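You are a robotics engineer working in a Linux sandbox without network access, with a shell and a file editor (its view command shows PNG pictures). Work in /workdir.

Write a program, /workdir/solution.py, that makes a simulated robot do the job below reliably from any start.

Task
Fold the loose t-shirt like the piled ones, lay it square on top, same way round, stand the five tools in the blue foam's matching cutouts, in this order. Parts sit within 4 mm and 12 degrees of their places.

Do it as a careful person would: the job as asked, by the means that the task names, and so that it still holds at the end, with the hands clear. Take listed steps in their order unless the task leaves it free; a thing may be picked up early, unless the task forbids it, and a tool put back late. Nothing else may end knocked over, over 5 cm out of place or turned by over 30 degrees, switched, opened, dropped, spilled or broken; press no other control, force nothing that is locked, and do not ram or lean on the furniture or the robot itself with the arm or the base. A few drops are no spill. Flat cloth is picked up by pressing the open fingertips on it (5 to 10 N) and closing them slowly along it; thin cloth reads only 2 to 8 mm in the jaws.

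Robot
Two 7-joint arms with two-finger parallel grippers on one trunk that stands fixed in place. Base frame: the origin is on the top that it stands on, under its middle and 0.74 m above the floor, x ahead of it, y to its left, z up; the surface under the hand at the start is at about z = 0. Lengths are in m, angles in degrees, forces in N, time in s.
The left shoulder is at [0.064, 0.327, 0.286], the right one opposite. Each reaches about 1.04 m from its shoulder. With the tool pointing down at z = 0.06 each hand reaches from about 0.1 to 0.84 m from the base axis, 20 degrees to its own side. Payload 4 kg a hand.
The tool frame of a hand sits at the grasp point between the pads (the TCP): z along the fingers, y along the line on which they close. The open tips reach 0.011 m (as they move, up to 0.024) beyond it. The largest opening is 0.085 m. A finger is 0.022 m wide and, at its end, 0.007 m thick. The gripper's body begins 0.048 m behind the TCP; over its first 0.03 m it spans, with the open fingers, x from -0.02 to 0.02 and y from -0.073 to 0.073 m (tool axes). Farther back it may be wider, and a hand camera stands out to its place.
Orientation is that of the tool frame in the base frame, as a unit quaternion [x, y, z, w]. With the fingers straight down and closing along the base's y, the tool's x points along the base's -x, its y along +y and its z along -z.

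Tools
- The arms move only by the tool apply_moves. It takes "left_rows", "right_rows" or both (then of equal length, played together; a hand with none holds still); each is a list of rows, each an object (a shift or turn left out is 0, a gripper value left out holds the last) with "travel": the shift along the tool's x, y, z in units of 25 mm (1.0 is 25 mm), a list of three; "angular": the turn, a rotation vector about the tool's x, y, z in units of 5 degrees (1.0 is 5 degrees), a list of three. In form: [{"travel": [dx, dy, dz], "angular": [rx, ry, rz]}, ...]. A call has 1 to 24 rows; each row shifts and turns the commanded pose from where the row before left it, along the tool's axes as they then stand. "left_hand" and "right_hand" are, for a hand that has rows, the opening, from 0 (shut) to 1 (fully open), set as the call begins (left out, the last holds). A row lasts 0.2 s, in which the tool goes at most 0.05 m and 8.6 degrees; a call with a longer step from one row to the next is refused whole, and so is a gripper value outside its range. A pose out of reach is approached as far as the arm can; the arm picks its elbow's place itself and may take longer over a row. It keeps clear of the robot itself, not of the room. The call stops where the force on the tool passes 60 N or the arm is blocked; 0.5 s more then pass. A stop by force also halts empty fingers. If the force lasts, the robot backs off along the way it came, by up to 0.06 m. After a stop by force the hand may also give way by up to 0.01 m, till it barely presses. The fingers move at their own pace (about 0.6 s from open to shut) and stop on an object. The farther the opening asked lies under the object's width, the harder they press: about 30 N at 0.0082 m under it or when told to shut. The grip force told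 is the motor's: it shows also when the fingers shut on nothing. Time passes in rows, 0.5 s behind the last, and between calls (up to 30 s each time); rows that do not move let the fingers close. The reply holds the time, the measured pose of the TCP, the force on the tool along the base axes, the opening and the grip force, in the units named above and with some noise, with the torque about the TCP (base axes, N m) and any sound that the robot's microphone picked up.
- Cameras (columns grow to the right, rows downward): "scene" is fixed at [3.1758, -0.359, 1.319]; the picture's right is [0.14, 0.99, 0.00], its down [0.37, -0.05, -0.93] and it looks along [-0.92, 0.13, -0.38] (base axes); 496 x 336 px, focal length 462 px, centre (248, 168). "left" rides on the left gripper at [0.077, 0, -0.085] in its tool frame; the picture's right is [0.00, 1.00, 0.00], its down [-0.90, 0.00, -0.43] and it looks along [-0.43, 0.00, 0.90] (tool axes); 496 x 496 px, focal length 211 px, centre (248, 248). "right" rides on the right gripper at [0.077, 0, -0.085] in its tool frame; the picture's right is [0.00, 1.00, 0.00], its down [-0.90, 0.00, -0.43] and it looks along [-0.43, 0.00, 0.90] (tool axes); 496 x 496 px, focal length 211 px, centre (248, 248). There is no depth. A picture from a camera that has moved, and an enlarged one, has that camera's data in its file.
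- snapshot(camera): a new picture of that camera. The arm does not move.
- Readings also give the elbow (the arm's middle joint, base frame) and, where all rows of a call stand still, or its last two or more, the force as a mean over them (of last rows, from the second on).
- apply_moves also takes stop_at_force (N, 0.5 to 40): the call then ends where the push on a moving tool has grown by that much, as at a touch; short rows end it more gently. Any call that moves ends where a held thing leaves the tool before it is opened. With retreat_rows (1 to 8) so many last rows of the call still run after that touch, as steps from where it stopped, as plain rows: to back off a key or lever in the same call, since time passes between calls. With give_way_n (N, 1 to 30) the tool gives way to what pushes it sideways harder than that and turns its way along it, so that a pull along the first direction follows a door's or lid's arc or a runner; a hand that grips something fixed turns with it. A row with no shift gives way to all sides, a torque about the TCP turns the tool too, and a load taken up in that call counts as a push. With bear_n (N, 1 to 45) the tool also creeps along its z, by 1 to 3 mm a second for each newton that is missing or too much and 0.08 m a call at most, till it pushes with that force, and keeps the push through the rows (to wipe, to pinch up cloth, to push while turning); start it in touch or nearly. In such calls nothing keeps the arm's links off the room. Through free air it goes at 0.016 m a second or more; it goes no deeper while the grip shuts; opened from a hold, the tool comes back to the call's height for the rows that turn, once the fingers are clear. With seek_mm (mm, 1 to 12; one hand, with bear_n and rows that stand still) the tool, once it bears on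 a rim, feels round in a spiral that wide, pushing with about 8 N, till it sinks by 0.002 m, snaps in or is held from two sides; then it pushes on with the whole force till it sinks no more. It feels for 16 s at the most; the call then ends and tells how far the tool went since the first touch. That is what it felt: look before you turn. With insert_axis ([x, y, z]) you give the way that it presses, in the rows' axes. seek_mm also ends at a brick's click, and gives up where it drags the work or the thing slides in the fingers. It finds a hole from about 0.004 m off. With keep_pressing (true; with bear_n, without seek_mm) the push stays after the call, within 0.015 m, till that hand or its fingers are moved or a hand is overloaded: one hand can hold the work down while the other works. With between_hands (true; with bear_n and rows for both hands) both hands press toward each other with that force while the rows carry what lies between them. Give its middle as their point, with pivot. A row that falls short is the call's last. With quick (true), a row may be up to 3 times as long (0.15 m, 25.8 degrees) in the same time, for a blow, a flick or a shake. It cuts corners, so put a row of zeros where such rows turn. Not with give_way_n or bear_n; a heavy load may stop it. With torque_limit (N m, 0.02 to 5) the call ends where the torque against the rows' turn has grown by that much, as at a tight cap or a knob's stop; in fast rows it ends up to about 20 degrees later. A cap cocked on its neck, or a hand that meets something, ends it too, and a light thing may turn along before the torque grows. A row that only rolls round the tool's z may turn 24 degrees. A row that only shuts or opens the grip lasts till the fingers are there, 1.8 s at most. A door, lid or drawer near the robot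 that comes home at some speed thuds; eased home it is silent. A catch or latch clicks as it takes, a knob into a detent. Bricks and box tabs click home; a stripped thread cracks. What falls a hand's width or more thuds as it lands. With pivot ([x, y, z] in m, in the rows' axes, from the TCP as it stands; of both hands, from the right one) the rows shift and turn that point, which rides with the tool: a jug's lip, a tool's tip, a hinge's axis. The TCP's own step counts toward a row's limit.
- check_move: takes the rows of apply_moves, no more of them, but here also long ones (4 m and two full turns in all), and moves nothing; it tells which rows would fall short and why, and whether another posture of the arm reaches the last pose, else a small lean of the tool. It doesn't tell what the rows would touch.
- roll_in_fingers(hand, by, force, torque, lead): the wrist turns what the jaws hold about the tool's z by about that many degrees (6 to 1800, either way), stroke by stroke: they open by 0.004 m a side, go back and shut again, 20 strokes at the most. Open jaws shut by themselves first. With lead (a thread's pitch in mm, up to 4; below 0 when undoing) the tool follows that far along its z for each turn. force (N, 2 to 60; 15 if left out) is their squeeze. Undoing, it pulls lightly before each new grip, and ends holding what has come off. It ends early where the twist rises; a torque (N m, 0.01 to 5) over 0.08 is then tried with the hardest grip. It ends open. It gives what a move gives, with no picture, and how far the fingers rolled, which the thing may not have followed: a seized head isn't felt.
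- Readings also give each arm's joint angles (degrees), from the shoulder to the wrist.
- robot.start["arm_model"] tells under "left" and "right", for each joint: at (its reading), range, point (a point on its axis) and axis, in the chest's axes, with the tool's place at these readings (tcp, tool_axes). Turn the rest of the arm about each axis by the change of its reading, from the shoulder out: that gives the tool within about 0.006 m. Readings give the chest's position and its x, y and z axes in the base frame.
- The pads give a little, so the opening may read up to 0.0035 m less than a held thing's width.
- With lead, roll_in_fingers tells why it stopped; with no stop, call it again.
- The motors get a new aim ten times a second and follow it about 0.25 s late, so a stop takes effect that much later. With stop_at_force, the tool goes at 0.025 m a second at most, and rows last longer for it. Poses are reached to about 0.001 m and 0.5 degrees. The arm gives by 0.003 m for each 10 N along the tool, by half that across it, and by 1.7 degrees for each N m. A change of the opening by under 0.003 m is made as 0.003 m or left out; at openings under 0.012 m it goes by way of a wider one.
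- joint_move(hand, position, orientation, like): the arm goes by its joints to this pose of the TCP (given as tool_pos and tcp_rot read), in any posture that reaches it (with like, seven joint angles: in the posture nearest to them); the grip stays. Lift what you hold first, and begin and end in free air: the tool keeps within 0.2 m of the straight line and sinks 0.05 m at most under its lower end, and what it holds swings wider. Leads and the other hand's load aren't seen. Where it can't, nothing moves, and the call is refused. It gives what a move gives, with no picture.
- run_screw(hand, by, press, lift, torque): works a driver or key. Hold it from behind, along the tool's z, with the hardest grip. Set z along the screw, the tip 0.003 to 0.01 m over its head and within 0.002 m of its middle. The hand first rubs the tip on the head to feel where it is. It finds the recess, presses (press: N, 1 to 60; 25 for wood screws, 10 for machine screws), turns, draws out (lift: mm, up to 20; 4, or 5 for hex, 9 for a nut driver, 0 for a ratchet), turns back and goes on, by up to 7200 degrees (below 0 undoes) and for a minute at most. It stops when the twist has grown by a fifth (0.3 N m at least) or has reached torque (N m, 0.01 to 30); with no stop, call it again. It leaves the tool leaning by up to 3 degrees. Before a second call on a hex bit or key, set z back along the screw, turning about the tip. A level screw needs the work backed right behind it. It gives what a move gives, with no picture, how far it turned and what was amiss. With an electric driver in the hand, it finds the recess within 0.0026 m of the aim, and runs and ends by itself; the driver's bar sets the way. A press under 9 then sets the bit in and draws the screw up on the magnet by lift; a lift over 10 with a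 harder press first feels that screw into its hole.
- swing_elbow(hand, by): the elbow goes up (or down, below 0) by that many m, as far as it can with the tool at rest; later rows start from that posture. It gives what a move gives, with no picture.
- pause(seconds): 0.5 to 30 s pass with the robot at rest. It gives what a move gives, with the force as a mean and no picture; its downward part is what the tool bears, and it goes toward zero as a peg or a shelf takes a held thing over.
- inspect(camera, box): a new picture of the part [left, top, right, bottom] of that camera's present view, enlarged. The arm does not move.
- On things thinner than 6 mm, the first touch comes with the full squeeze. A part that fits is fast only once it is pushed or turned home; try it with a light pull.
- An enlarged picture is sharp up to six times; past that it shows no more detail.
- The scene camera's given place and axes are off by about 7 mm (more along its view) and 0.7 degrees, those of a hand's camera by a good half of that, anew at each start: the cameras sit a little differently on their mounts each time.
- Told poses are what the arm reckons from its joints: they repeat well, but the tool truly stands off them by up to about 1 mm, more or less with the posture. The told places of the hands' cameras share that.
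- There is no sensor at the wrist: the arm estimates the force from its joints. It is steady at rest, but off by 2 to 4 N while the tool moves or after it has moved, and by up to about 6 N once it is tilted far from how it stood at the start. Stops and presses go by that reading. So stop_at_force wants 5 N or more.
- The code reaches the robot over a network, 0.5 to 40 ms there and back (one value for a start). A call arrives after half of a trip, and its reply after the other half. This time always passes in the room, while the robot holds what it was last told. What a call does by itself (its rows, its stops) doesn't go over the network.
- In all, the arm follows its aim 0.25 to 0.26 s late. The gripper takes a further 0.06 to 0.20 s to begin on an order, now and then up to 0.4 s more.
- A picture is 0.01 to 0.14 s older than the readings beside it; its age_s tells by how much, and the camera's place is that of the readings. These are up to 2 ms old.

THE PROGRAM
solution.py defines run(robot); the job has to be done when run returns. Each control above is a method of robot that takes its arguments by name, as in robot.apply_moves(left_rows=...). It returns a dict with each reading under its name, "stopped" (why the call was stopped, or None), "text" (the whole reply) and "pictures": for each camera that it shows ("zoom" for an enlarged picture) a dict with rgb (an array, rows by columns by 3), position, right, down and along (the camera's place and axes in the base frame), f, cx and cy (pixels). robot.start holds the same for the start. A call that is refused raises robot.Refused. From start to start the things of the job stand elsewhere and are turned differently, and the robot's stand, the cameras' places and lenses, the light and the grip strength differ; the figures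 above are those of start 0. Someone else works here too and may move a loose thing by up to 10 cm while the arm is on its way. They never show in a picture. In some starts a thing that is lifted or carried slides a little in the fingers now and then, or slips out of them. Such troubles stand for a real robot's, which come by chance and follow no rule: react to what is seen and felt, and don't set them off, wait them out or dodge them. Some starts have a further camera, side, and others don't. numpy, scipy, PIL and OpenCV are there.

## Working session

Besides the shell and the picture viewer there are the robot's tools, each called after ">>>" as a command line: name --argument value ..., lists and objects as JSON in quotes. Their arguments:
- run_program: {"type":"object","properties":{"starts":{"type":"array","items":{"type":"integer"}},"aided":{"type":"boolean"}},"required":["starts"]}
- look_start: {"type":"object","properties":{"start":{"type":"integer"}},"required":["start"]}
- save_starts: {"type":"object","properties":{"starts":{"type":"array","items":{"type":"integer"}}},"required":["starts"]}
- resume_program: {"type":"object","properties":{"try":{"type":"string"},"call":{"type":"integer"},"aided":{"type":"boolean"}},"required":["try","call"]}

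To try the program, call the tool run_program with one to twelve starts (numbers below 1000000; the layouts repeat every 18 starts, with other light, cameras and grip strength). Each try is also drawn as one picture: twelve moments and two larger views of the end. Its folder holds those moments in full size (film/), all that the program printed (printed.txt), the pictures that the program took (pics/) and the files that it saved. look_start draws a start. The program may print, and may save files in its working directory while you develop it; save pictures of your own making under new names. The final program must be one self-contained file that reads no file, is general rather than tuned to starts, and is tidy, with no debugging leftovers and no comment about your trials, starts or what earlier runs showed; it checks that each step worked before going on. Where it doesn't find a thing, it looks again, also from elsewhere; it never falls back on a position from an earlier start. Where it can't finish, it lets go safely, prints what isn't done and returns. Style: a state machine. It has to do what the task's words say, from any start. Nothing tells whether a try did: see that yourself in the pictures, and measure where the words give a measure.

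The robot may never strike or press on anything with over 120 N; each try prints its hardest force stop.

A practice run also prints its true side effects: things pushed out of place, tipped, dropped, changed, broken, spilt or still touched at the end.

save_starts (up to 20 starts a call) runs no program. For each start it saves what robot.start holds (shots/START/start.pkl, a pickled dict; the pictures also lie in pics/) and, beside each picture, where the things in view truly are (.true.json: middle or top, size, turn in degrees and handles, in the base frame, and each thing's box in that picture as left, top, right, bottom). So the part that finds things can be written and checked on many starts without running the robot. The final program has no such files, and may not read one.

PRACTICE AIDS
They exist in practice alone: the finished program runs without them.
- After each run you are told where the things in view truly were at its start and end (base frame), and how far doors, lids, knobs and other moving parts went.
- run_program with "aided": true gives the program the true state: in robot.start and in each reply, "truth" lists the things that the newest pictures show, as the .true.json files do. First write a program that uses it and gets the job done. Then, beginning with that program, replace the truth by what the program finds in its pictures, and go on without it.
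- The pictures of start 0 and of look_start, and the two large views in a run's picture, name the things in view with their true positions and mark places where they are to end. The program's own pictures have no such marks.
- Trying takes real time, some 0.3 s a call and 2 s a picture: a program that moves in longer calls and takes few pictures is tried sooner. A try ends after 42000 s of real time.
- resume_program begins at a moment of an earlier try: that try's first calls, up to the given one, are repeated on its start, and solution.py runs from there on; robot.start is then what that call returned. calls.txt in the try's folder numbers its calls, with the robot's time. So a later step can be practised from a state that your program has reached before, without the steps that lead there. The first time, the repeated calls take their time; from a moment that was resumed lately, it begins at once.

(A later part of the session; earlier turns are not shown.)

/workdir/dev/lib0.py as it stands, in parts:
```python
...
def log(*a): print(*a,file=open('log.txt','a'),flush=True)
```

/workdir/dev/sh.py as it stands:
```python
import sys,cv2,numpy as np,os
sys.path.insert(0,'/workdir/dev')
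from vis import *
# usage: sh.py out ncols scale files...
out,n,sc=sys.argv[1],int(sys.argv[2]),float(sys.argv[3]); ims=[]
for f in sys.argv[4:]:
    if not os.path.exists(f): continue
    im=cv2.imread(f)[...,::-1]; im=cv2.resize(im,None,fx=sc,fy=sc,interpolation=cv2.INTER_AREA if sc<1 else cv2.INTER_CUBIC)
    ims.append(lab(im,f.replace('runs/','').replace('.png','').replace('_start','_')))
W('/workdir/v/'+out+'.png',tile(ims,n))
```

View /workdir/v/a.png

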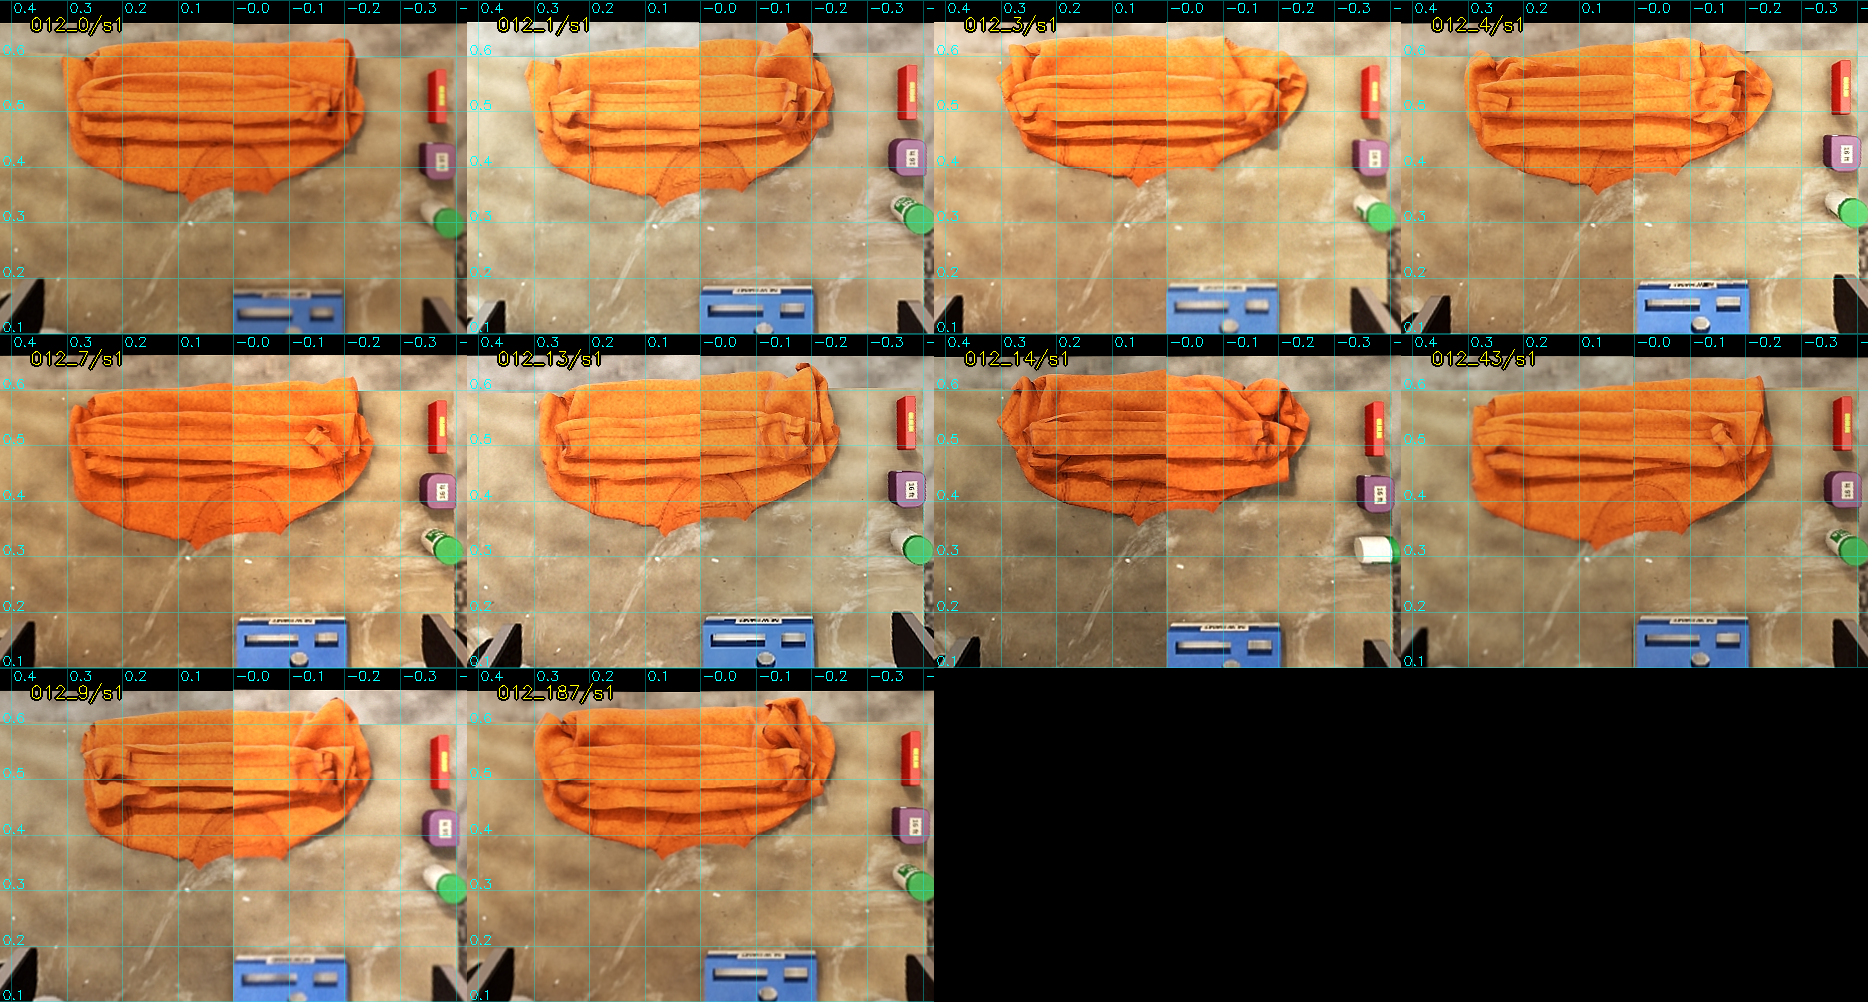

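View /workdir/v/b.png

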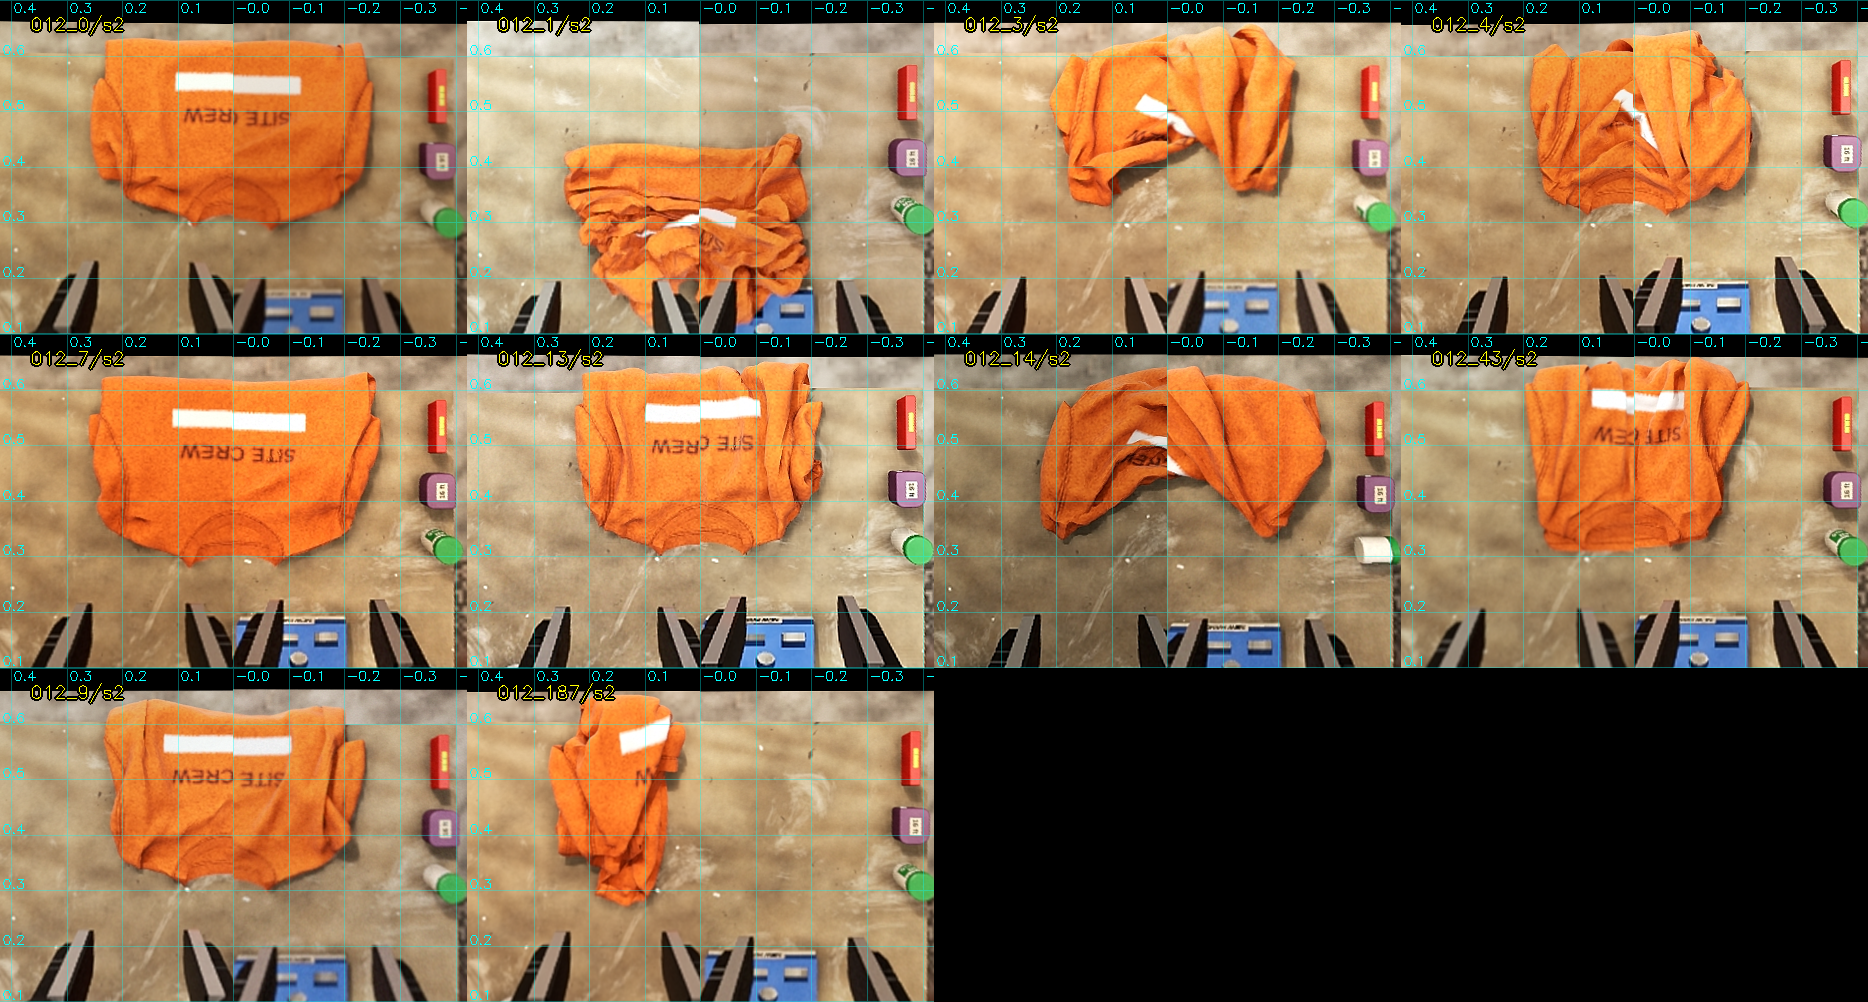

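```bash
cd /workdir; python3 dev/sh.py a 4 0.95 $(for s in 0 7 13 1; do for k in h1 h2 m2l m2r; do echo runs/012_start$s/$k.png; done; done); for s in 0 7 13 1 9; do grep -E "shut|hang2|^hem" runs/012_start$s/log.txt | sed -n '2,4p' | cut -c1-200; grep -A1 "hang2" runs/012_start$s/log.txt | tail -1 | cut -c1-420; done
```

```text
[64] shut t=132.5 real=1745 | l [0.389 0.178 0.002] g4.8 F[ 0.6 -2.8  7.3] gf7.7 q[ -6  45 -43 122  55  36 103] | r [ 0.434 -0.17   0.003] g4.4 F[-1.2  3.1  7.2] gf8.5 q[ 20  39  -4 114   5  27 152]
[65] hang2 t=137.6 real=1998 | l [0.234 0.178 0.698] g4.4 F[ 0.6  0.  -2.4] gf6.3 q[ -82   22 -174   54   38  113  115] | r [ 0.235 -0.178  0.699] g4.4 F[-2.2 -0.3 -0.3] gf8.6 q[ 23 -22  -1  53 -12 10
hem 0.4105
SHIRT {'centre': [0.24, -0.015, 0.444], 'corners': [[0.224, 0.251, 0.476], [0.231, -0.228, 0.509], [0.313, -0.238, 0.13], [0.245, 0.258, 0.464]], 'top_z': 0.717, 'own_corners': [[0.312, -0.239, 0.116], [0.26, 0.169, 0.071], [0.201, 0.163, 0.518], [0.23, -0.192, 0.559]], 'lies_open': 0.1, 'neck': [0.195, 0.0, 0.677]}
[64] shut t=118.4 real=1550 | l [0.362 0.166 0.003] g5.0 F[-0.2  0.2  5.9] gf3.8 q[ 13  37 -21 125  34  23 119] | r [ 0.426 -0.181  0.003] g4.3 F[-1.4  0.7  7.8] gf7.1 q[ 20  38  -3 116   3  26 156]
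[65] hang2 t=122.8 real=1737 | l [0.234 0.181 0.698] g5.0 F[ 0.1 -1.1  2.2] gf3.5 q[ 16 -23   0  54 -17 107 153] | r [ 0.232 -0.182  0.698] g4.3 F[-1.   2.8  0. ] gf6.9 q[ 24 -23   0  54 -11 106 148]
hem 0.3925
SHIRT {'centre': [0.246, -0.019, 0.446], 'corners': [[0.219, 0.251, 0.472], [0.2, -0.24, 0.525], [0.337, -0.228, 0.127], [0.24, 0.258, 0.459]], 'top_z': 0.718, 'own_corners': [[0.337, -0.228, 0.127], [0.263, 0.162, 0.072], [0.203, 0.153, 0.522], [0.246, -0.168, 0.556]], 'lies_open': 0.12, 'neck': [0.192, 0.001, 0.682]}
[63] shut t=130.1 real=1648 | l [0.383 0.134 0.002] g4.5 F[ 0.3 -2.1  6.8] gf12.9 q[-12  64 -72 118  74  63  81] | r [ 0.426 -0.143  0.002] g3.8 F[0.9 1.5 7.3] gf10.5 q[ 22  39  -7 114   8  28 145]
[64] hang2 t=134.3 real=1814 | l [0.238 0.142 0.698] g3.8 F[ 0.8 -1.3 -2.2] gf12.1 q[ -63   20 -165   51   43  114  108] | r [ 0.235 -0.145  0.698] g3.8 F[-0.3  1.  -2.2] gf9.5 q[ 23 -19  -3  52 -15 1
hem 0.41900000000000004
SHIRT {'centre': [0.245, -0.016, 0.443], 'corners': [[0.202, 0.193, 0.458], [0.235, -0.242, 0.486], [0.257, -0.238, 0.501], [0.265, 0.181, 0.378]], 'top_z': 0.724, 'own_corners': [[0.256, -0.209, 0.106], [0.274, 0.154, 0.078], [0.206, 0.124, 0.508], [0.233, -0.13, 0.521]], 'lies_open': 0.1, 'neck': [0.207, -0.002, 0.696]}
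[63] shut t=126.4 real=1583 | l [0.374 0.134 0.003] g6.0 F[ 0.  -0.7  7.6] gf3.5 q[-11  63 -71 120  74  61  80] | r [ 0.42  -0.144  0.002] g6.0 F[0.5 0.1 6.1] gf4.0 q[ -2  48 -44 113  52  41 105]
[64] hang2 t=130.9 real=1763 | l [0.241 0.143 0.678] g0.0 F[ 0.5  0.5 -0.6] gf15.2 q[ -57   21 -163   54   44  116  105] | r [ 0.241 -0.145  0.678] g0.0 F[-0.5  0.7 -1. ] gf16.4 q[ -4 -20  -9  54 -28 
hem 0.437
SHIRT {'centre': [0.289, 0.014, 0.02], 'corners': [[0.179, 0.155, 0.006], [0.217, -0.193, 0.008], [0.451, -0.179, 0.002], [0.436, 0.234, 0.004]], 'top_z': 0.086, 'own_corners': [[0.451, -0.179, 0.002], [0.423, 0.239, 0.002], [0.187, 0.114, 0.001], [0.216, -0.185, 0.015]], 'lies_open': 0.32, 'neck': [0.203, 0.0, 0.008]}
[64] shut t=126.0 real=1500 | l [0.387 0.141 0.002] g3.5 F[-0.9  0.   6.3] gf35.6 q[  7  42 -32 119  43  31 110] | r [ 0.432 -0.167  0.003] g3.2 F[-0.6  3.1  6.3] gf35.5 q[ 17  39  -9 114  12  27 146]
[65] hang2 t=130.2 real=1679 | l [0.233 0.158 0.697] g3.5 F[-0.5 -1.8 -2. ] gf36.0 q[ 11 -21  -4  53 -21 108 151] | r [ 0.238 -0.161  0.698] g3.2 F[-1.3  1.6 -1. ] gf36.6 q[ 15 -20  -2  52 -19 108 150
hem 0.4495
SHIRT {'centre': [0.252, -0.003, 0.457], 'corners': [[0.229, 0.221, 0.474], [0.222, -0.199, 0.538], [0.305, -0.218, 0.507], [0.263, 0.226, 0.499]], 'top_z': 0.721, 'own_corners': [[0.325, -0.098, 0.128], [0.261, 0.136, 0.102], [0.205, 0.132, 0.524], [0.22, -0.186, 0.552]], 'lies_open': 0.12, 'neck': [0.202, 0.0, 0.686]}
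```

View /workdir/v/a.png

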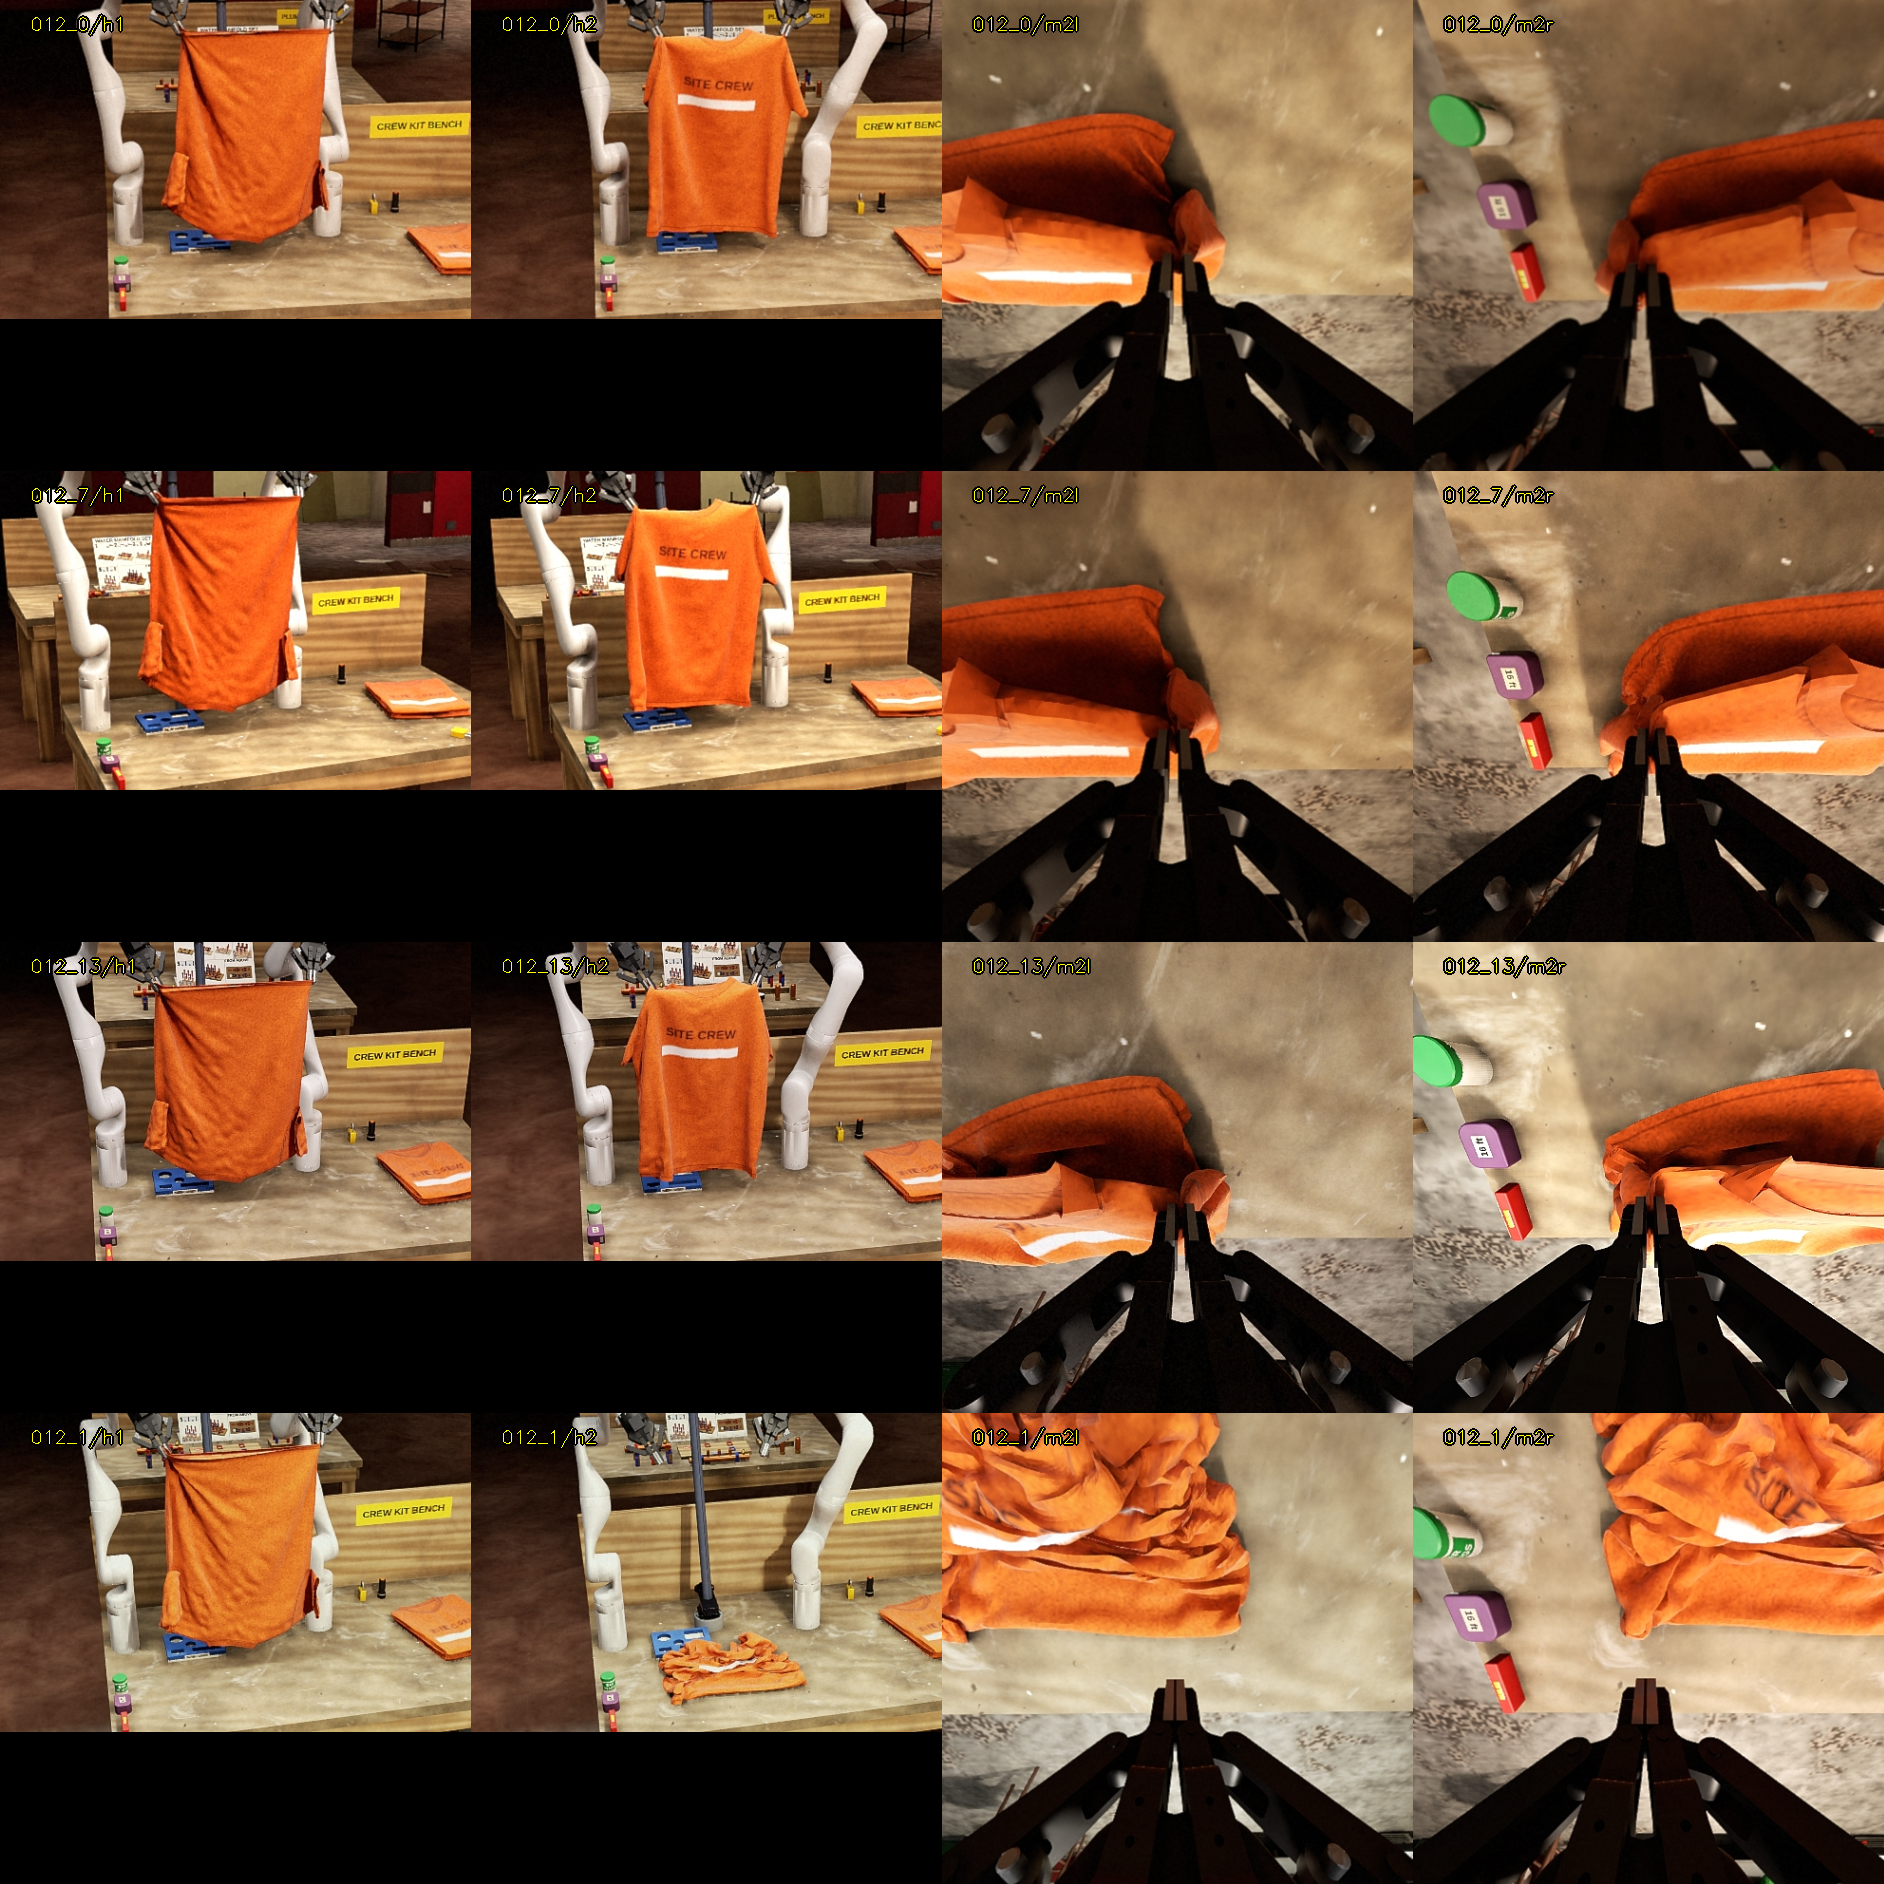

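```bash
cd /workdir; python3 - <<'E'
import re,glob
for f in sorted(glob.glob('runs/01[02]_start*/log.txt')+glob.glob('runs/009_start*/log.txt')):
    out=[]
    for l in open(f):
        m=re.match(r'\[\d+\] (.*?) t=',l)
        if m and (m[1].startswith('shut') or m[1].startswith('hang') or m[1] in('stretch',)):
            g=re.findall(r' g([\d.]+) F.*?gf([\d.]+)',l); out.append(m[1].replace('shut','s').replace('hang','H').replace('stretch','X').replace(' ','')[:5]+':'+'|'.join(f'{a}/{float(b):.0f}' for a,b in g))
    print(f[5:-8].replace('_start','_'),*out[:11])
E
sed -n 60,66p runs/012_start1/calls.txt | cut -c1-250
```

```text
009_0 sR:3.2/30|4.4/30 H:2.7/30|4.0/30 sR:4.0/10|4.8/6 X:4.0/10|4.8/7 sR1:4.4/30|6.4/18 X:4.4/30|6.0/17 H3:4.4/30|6.0/17
009_1 sR:3.9/8|4.8/22 H:3.7/8|4.4/22 sR:3.7/22|3.7/21 X:3.7/21|3.7/22 sR2:17.7/10|7.6/20 X:4.8/5|7.1/18 H3:4.8/5|6.9/19
009_13 sR:2.9/42|4.8/11 H:2.9/42|4.8/10 sR:5.1/8|5.8/7 X:0.0/34|5.1/6 sS7:0.0/34|0.0/34 H3:0.0/34|0.0/34
009_14 sR:2.9/40|4.4/14 H:2.9/40|4.4/13 sR:2.5/39|4.0/14 X:2.5/40|3.6/13 sSF:3.6/39|4.0/40 H3:3.6/40|3.6/40
009_187 sR:3.2/22|4.3/22 H:3.2/22|4.3/22 sR:4.7/5|6.1/4 X:4.3/4|0.0/18 sS7:0.0/17|0.0/17
009_2 sR:3.2/36|4.7/37 H:2.9/37|4.7/36 sR:4.0/13|4.7/37 X:0.4/0|4.3/37 sR2:39.6/8|0.0/29 H3:0.0/30|0.0/28
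009_3 sR:3.3/35|4.0/35 H:3.3/34|4.0/35 sR:5.3/4|4.4/4 X:3.5/35|4.8/6 sS0:2.4/35|4.0/35 X:2.4/35|3.5/35 H3:2.4/35|3.5/34
009_4 sR:2.9/35|4.4/36 H:2.9/36|4.4/36 sR:4.8/4|4.0/36 X:3.2/35|4.4/36 sS7:2.3/36|3.6/36 X:2.0/36|3.2/36 H3:2.0/36|3.2/36
009_43 sR:2.7/44|4.4/44 H:2.7/44|4.4/44 sR:4.8/11|3.6/15 X:4.4/9|3.6/14 sS0:2.3/44|3.6/44 H3:2.3/44|3.2/44
009_5 sR:2.7/43|4.5/44 H:2.7/44|4.5/44 sR:4.5/8|3.2/44 X:4.0/8|3.2/44 sSF:4.0/44|6.5/34 H3:3.2/44|6.0/33
009_7 sR:3.3/29|5.0/29 H:2.6/29|5.0/29 sR:4.3/6|4.3/5 X:3.6/28|3.3/29 sSF:2.3/29|6.9/12 X:2.6/30|4.0/29 H3:2.6/28|3.6/30
009_9 sR:3.2/36|5.3/7 H:3.2/36|4.7/6 sR:5.3/8|3.2/36 X:4.5/36|3.2/35 sSD:6.7/6|4.5/11 X:4.0/36|4.0/10 H3:4.0/36|4.0/9
010_0 s0:3.2/30|4.4/30 H:3.2/30|4.4/30 s0:6.4/4|5.6/7 H2:3.2/30|5.6/6 s0:6.4/23|7.6/4 H3:5.6/22|4.4/30
010_1 s0.00:9.2/2|7.6/4 s0:3.2/22|7.6/4 H:3.2/22|4.8/22 s0.00:8.7/3|9.9/2 s0:3.7/22|3.9/22 H2:3.7/22|3.9/22 s0.00:12.4/10|12.4/7 s0:8.7/22|8.0/22 H3:7.6/21|6.9/19
010_13 s0:2.9/35|4.5/26 H:2.9/36|3.8/25 s0:3.8/7|3.8/10 H2:3.8/7|3.5/9 s0:8.0/10|3.5/42 H3:7.0/6|3.5/42
010_14 s0.00:7.6/2|7.6/5 s0:2.9/31|7.6/4 H:2.9/31|4.7/40 s0.00:5.1/6|8.0/6 s0:5.1/5|8.0/5 H2:3.2/40|0.0/32
010_3 s0.00:7.9/2|8.8/2 s0:3.3/25|4.4/24 H:3.3/25|4.4/22 s0.00:7.9/4|8.4/3 s0:7.9/4|4.0/24 H2:3.3/28|4.0/23 s0.00:9.9/5|10.3/5 s0:7.7/26|5.3/35 H3:7.3/26|4.8/35
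010_4 s0.00:8.8/1|5.6/6 s0:3.2/36|5.2/7 H:3.2/36|5.2/6 s0.00:8.8/3|8.1/2 s0:3.6/22|3.2/26 H2:3.6/22|3.2/26 s0.00:9.2/10|7.5/2 s0:6.4/30|4.0/31 H3:6.0/28|4.0/29
010_43 s0.00:8.4/1|9.2/1 s0:2.7/44|4.8/26 H:2.7/44|4.4/45 s0.00:4.8/4|10.7/5 s0:3.2/44|6.3/22 H2:3.2/44|4.8/44 s0.00:75.6/11|77.7/12 s0:75.2/11|77.7/12 H3:0.0/33|0.0/31
010_7 s0.01:11.9/1|14.5/2 s0:4.0/10|4.3/29 H:4.0/11|4.3/28 s0.01:13.5/2|14.5/2 s0:3.3/29|7.3/6 H2:3.3/30|5.9/3
012_0 s:3.2/30|6.0/7 H:2.7/30|5.6/5 s:4.8/8|4.4/8 H2:4.4/6|4.4/9 s:0.0/24|86.8/1 H3:0.0/25|0.0/21
012_1 s:3.2/21|5.3/13 H:3.2/22|4.8/13 s:6.0/4|6.0/4 H2:0.0/15|0.0/16 s:0.0/18|0.0/18 H3:0.0/18|0.0/18
012_13 s:2.9/42|4.5/42 H:2.9/42|3.8/42 s:4.5/13|3.8/10 H2:3.8/12|3.8/10 s:6.4/36|6.7/20 H3:6.1/34|6.4/19
012_14 s:2.9/40|4.7/40 H:2.9/40|4.7/40 s:4.7/8|6.5/6 H2:4.4/5|4.0/39 s:0.0/32|0.0/30 H3:0.0/32|0.0/31
012_187 s:3.2/21|5.0/22 H:3.2/22|4.7/22 s:4.0/22|6.5/4 H2:4.0/22|0.0/17
012_3 s:2.9/35|4.4/21 H:2.9/35|4.4/35 s:4.4/10|6.4/7 H2:4.4/10|2.9/35 s:0.0/28|0.0/28 H3:0.0/27|0.0/28
012_4 s:2.9/36|4.0/36 H:2.9/36|4.0/35 s:4.8/7|6.0/7 H2:4.0/5|3.2/36 s:0.0/28|0.0/29 H3:0.0/28|0.0/29
012_43 s:2.7/44|4.0/44 H:2.7/44|4.0/44 s:4.8/8|5.3/6 H2:4.4/7|4.8/5 s:10.1/44|8.0/44 H3:8.8/39|6.7/38
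012_7 s:3.3/29|5.0/29 H:3.3/29|4.3/29 s:5.0/4|4.3/7 H2:5.0/4|4.3/7 s:0.0/22|18.2/4 H3:0.0/21|4.3/29
012_9 s:2.7/36|4.5/36 H:2.7/36|4.5/36 s:3.5/36|3.2/36 H2:3.5/36|3.2/37 s:0.0/26|0.0/29 H3:0.0/27|0.0/29
60 117.6 s apply_moves
61 119.4 s apply_moves
62 120.9 s apply_moves
63 126.4 s apply_moves
64 130.9 s apply_moves
65 131.0 s inspect
66 137.0 s apply_moves
```

```bash
cd /workdir; for s in 0 7 13 43; do grep -A1 -E "\] hang t" runs/012_start$s/log.txt | cut -c1-430 | sed "s/'corners.*'top_z'/ top/"; grep -B1 -E "\] s1 t" runs/012_start$s/log.txt | cut -c1-430| sed "s/'corners.*'top_z'/ top/"; done; python3 dev/sh.py a 6 0.6 $(for s in 010_start0 010_start1 010_start3 009_start0 009_start1 009_start3 009_start4 009_start7 009_start9; do for k in m2l m2r; do echo runs/$s/$k.png; done; done)
```

```text
[51] hang t=105.8 real=910 | l [0.293 0.261 0.72 ] g2.7 F[ 1.5 -1.5 -1.9] gf29.8 q[-14 -21  -1  50 -21 108  -2] | r [ 0.291 -0.16   0.723] g5.6 F[-2.3  2.   0. ] gf5.4 q[ 44 -14   1  44   6 107 -39]
SHIRT {'centre': [0.285, 0.026, 0.392],  top: 0.759, 'own_corners': [[0.307, -0.166, 0.735], [0.305, 0.264, 0.731], [0.285, 0.279, 0.163], [0.322, -0.189, 0.22]], 'lies_open': 0.11, 'neck': [0.289, 0.003, 0.083]}
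SHIRT {'centre': [0.517, 0.027, 0.011],  top: 0.064, 'own_corners': [[0.545, -0.176, 0.041], [0.525, 0.273, 0.033], [0.494, 0.277, 0.001], [0.546, -0.193, 0.001]], 'lies_open': 0.37, 'neck': [0.363, 0.005, 0.003]}
[58] s1 t=116.7 real=1276 | l [0.4   0.159 0.3  ] g85.3 F[ 0.1  0.5 -0.1] gf0.0 q[  3  12 -30  91   6  78 -33] | r [ 0.401 -0.16   0.3  ] g85.3 F[-2.2 -1.1 -0.7] gf0.1 q[ 43  10  21  92  -4  78 -22]
[51] hang t=91.3 real=681 | l [0.29  0.263 0.722] g3.3 F[0.9 0.1 1.3] gf28.6 q[  4 -21  -1  50  -8 106 -10] | r [ 0.291 -0.16   0.724] g4.3 F[-0.6  3.3 -0.2] gf29.3 q[ 45 -14   1  44   7 107 -39]
SHIRT {'centre': [0.271, 0.021, 0.397],  top: 0.757, 'own_corners': [[0.308, -0.167, 0.738], [0.301, 0.265, 0.732], [0.297, 0.248, 0.163], [0.283, -0.19, 0.223]], 'lies_open': 0.12, 'neck': [0.266, -0.007, 0.091]}
SHIRT {'centre': [0.504, 0.016, 0.012],  top: 0.057, 'own_corners': [[0.529, -0.149, 0.033], [0.531, 0.266, 0.043], [0.47, 0.256, 0.001], [0.533, -0.206, 0.001]], 'lies_open': 0.36, 'neck': [0.343, -0.009, 0.003]}
[58] s1 t=102.5 real=1158 | l [0.402 0.159 0.3  ] g85.1 F[ 0.5 -0.1  0.2] gf0.1 q[ 19  11 -10  92   2  78 -29] | r [ 0.4   -0.159  0.299] g84.8 F[-0.6 -0.1  1.3] gf0.1 q[ 44  10  20  93  -3  78 -23]
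[51] hang t=104.0 real=778 | l [0.291 0.266 0.723] g2.9 F[-0.8 -2.1 -1.4] gf41.9 q[-32 -21   0  49 -35 113   7] | r [ 0.292 -0.162  0.722] g3.8 F[-0.7  2.3 -1.6] gf41.8 q[ 41 -14   0  45   4 106 -38]
SHIRT {'centre': [0.271, 0.024, 0.396],  top: 0.751, 'own_corners': [[0.307, -0.166, 0.732], [0.302, 0.268, 0.733], [0.294, 0.256, 0.165], [0.278, -0.189, 0.221]], 'lies_open': 0.12, 'neck': [0.266, 0.001, 0.089]}
SHIRT {'centre': [0.518, 0.016, 0.013],  top: 0.063, 'own_corners': [[0.538, -0.184, 0.052], [0.521, 0.246, 0.044], [0.496, 0.254, 0.002], [0.543, -0.196, 0.001]], 'lies_open': 0.35, 'neck': [0.368, -0.006, 0.003]}
[58] s1 t=115.9 real=1259 | l [0.4  0.16 0.3 ] g85.1 F[-1.3 -0.2  1.5] gf0.1 q[-14  16 -52  91  12  79 -40] | r [ 0.4  -0.16  0.3 ] g85.1 F[ 1.2  0.7 -0.2] gf0.1 q[ 40  10  17  93  -3  78 -23]
[58] hang t=108.2 real=741 | l [0.292 0.265 0.723] g2.7 F[-0.1 -1.3 -1.4] gf43.6 q[-10 -20   0  49 -19 108  -3] | r [ 0.291 -0.161  0.724] g4.0 F[-1.3  3.   0.2] gf43.9 q[ 45 -14   1  44   6 106 -39]
SHIRT {'centre': [0.275, 0.02, 0.397],  top: 0.762, 'own_corners': [[0.306, -0.172, 0.745], [0.3, 0.267, 0.733], [0.293, 0.249, 0.163], [0.284, -0.19, 0.221]], 'lies_open': 0.12, 'neck': [0.268, -0.007, 0.092]}
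SHIRT {'centre': [0.504, 0.015, 0.011],  top: 0.058, 'own_corners': [[0.53, -0.155, 0.039], [0.521, 0.271, 0.025], [0.467, 0.257, 0.001], [0.521, -0.2, 0.001]], 'lies_open': 0.36, 'neck': [0.343, -0.01, 0.003]}
[65] s1 t=119.3 real=1196 | l [0.401 0.161 0.3  ] g85.3 F[ 0.4  0.8 -0.1] gf0.0 q[  5  12 -26  91   5  78 -32] | r [ 0.401 -0.159  0.3  ] g85.3 F[0.6 1.7 1.5] gf0.0 q[ 43  10  20  92  -4  78 -23]
```

View /workdir/v/a.png

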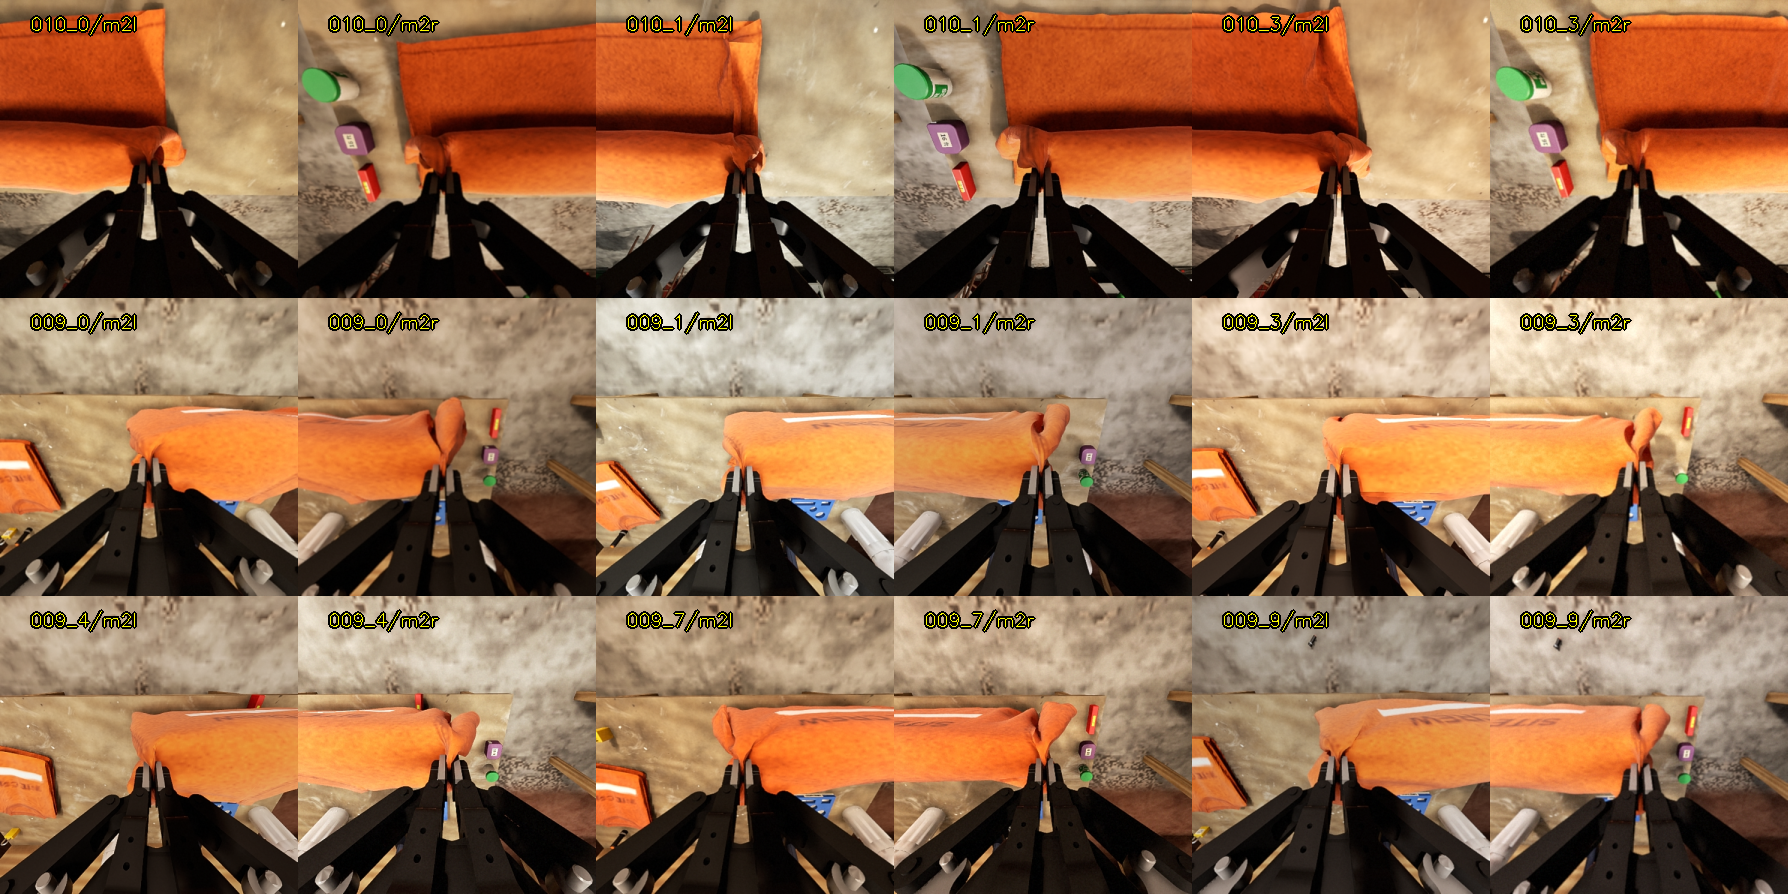

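```bash
cd /workdir; for s in 0 1 3 4 7 9; do echo $s $(grep -B1 -E "\] s2 t" runs/009_start$s/log.txt | head -1 | sed "s/.*own_corners//") $(grep "^w " runs/009_start$s/log.txt | head -1); done; python3 dev/sh.py a 4 0.95 $(for s in 0 1 3 4; do echo runs/009_start$s/h2.png; done) $(for s in 0 1 3 4; do echo runs/009_start$s/w2.png; done) $(for s in 0 1 3 4; do echo runs/010_start$s/h2.png; done) $(for s in 0 7 43 9; do echo runs/012_start$s/w2.png; done)
```

```text
0 ': [[0.326, -0.143, 0.008], [0.355, 0.262, 0.011], [0.427, 0.198, 0.012], [0.428, -0.229, 0.006]], 'lies_open': 0.44, 'neck': [0.279, -0.008, 0.006]} w 0.40266358191190754
1 ': [[0.361, -0.162, 0.002], [0.365, 0.262, 0.015], [0.399, 0.214, 0.014], [0.426, -0.208, 0.001]], 'lies_open': 0.44, 'neck': [0.286, -0.013, 0.004]} w 0.4075091875006612
3 ': [[0.317, -0.118, 0.002], [0.39, 0.25, 0.004], [0.406, 0.213, 0.013], [0.426, -0.22, 0.002]], 'lies_open': 0.41, 'neck': [0.304, -0.008, 0.016]} w 0.40232217128269704
4 ': [[0.359, -0.159, 0.002], [0.358, 0.247, 0.005], [0.41, 0.207, 0.009], [0.392, -0.215, 0.001]], 'lies_open': 0.44, 'neck': [0.261, -0.005, 0.002]} w 0.4052609897722005
7 ': [[0.367, -0.152, 0.002], [0.388, 0.243, 0.002], [0.423, 0.204, 0.011], [0.403, -0.22, 0.001]], 'lies_open': 0.44, 'neck': [0.327, 0.013, 0.005]} w 0.4040128951197189
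9 ': [[0.348, -0.159, 0.002], [0.426, 0.259, 0.014], [0.376, 0.219, 0.002], [0.406, -0.199, 0.006]], 'lies_open': 0.45, 'neck': [0.328, -0.02, 0.004]} w 0.4010220858597877
```

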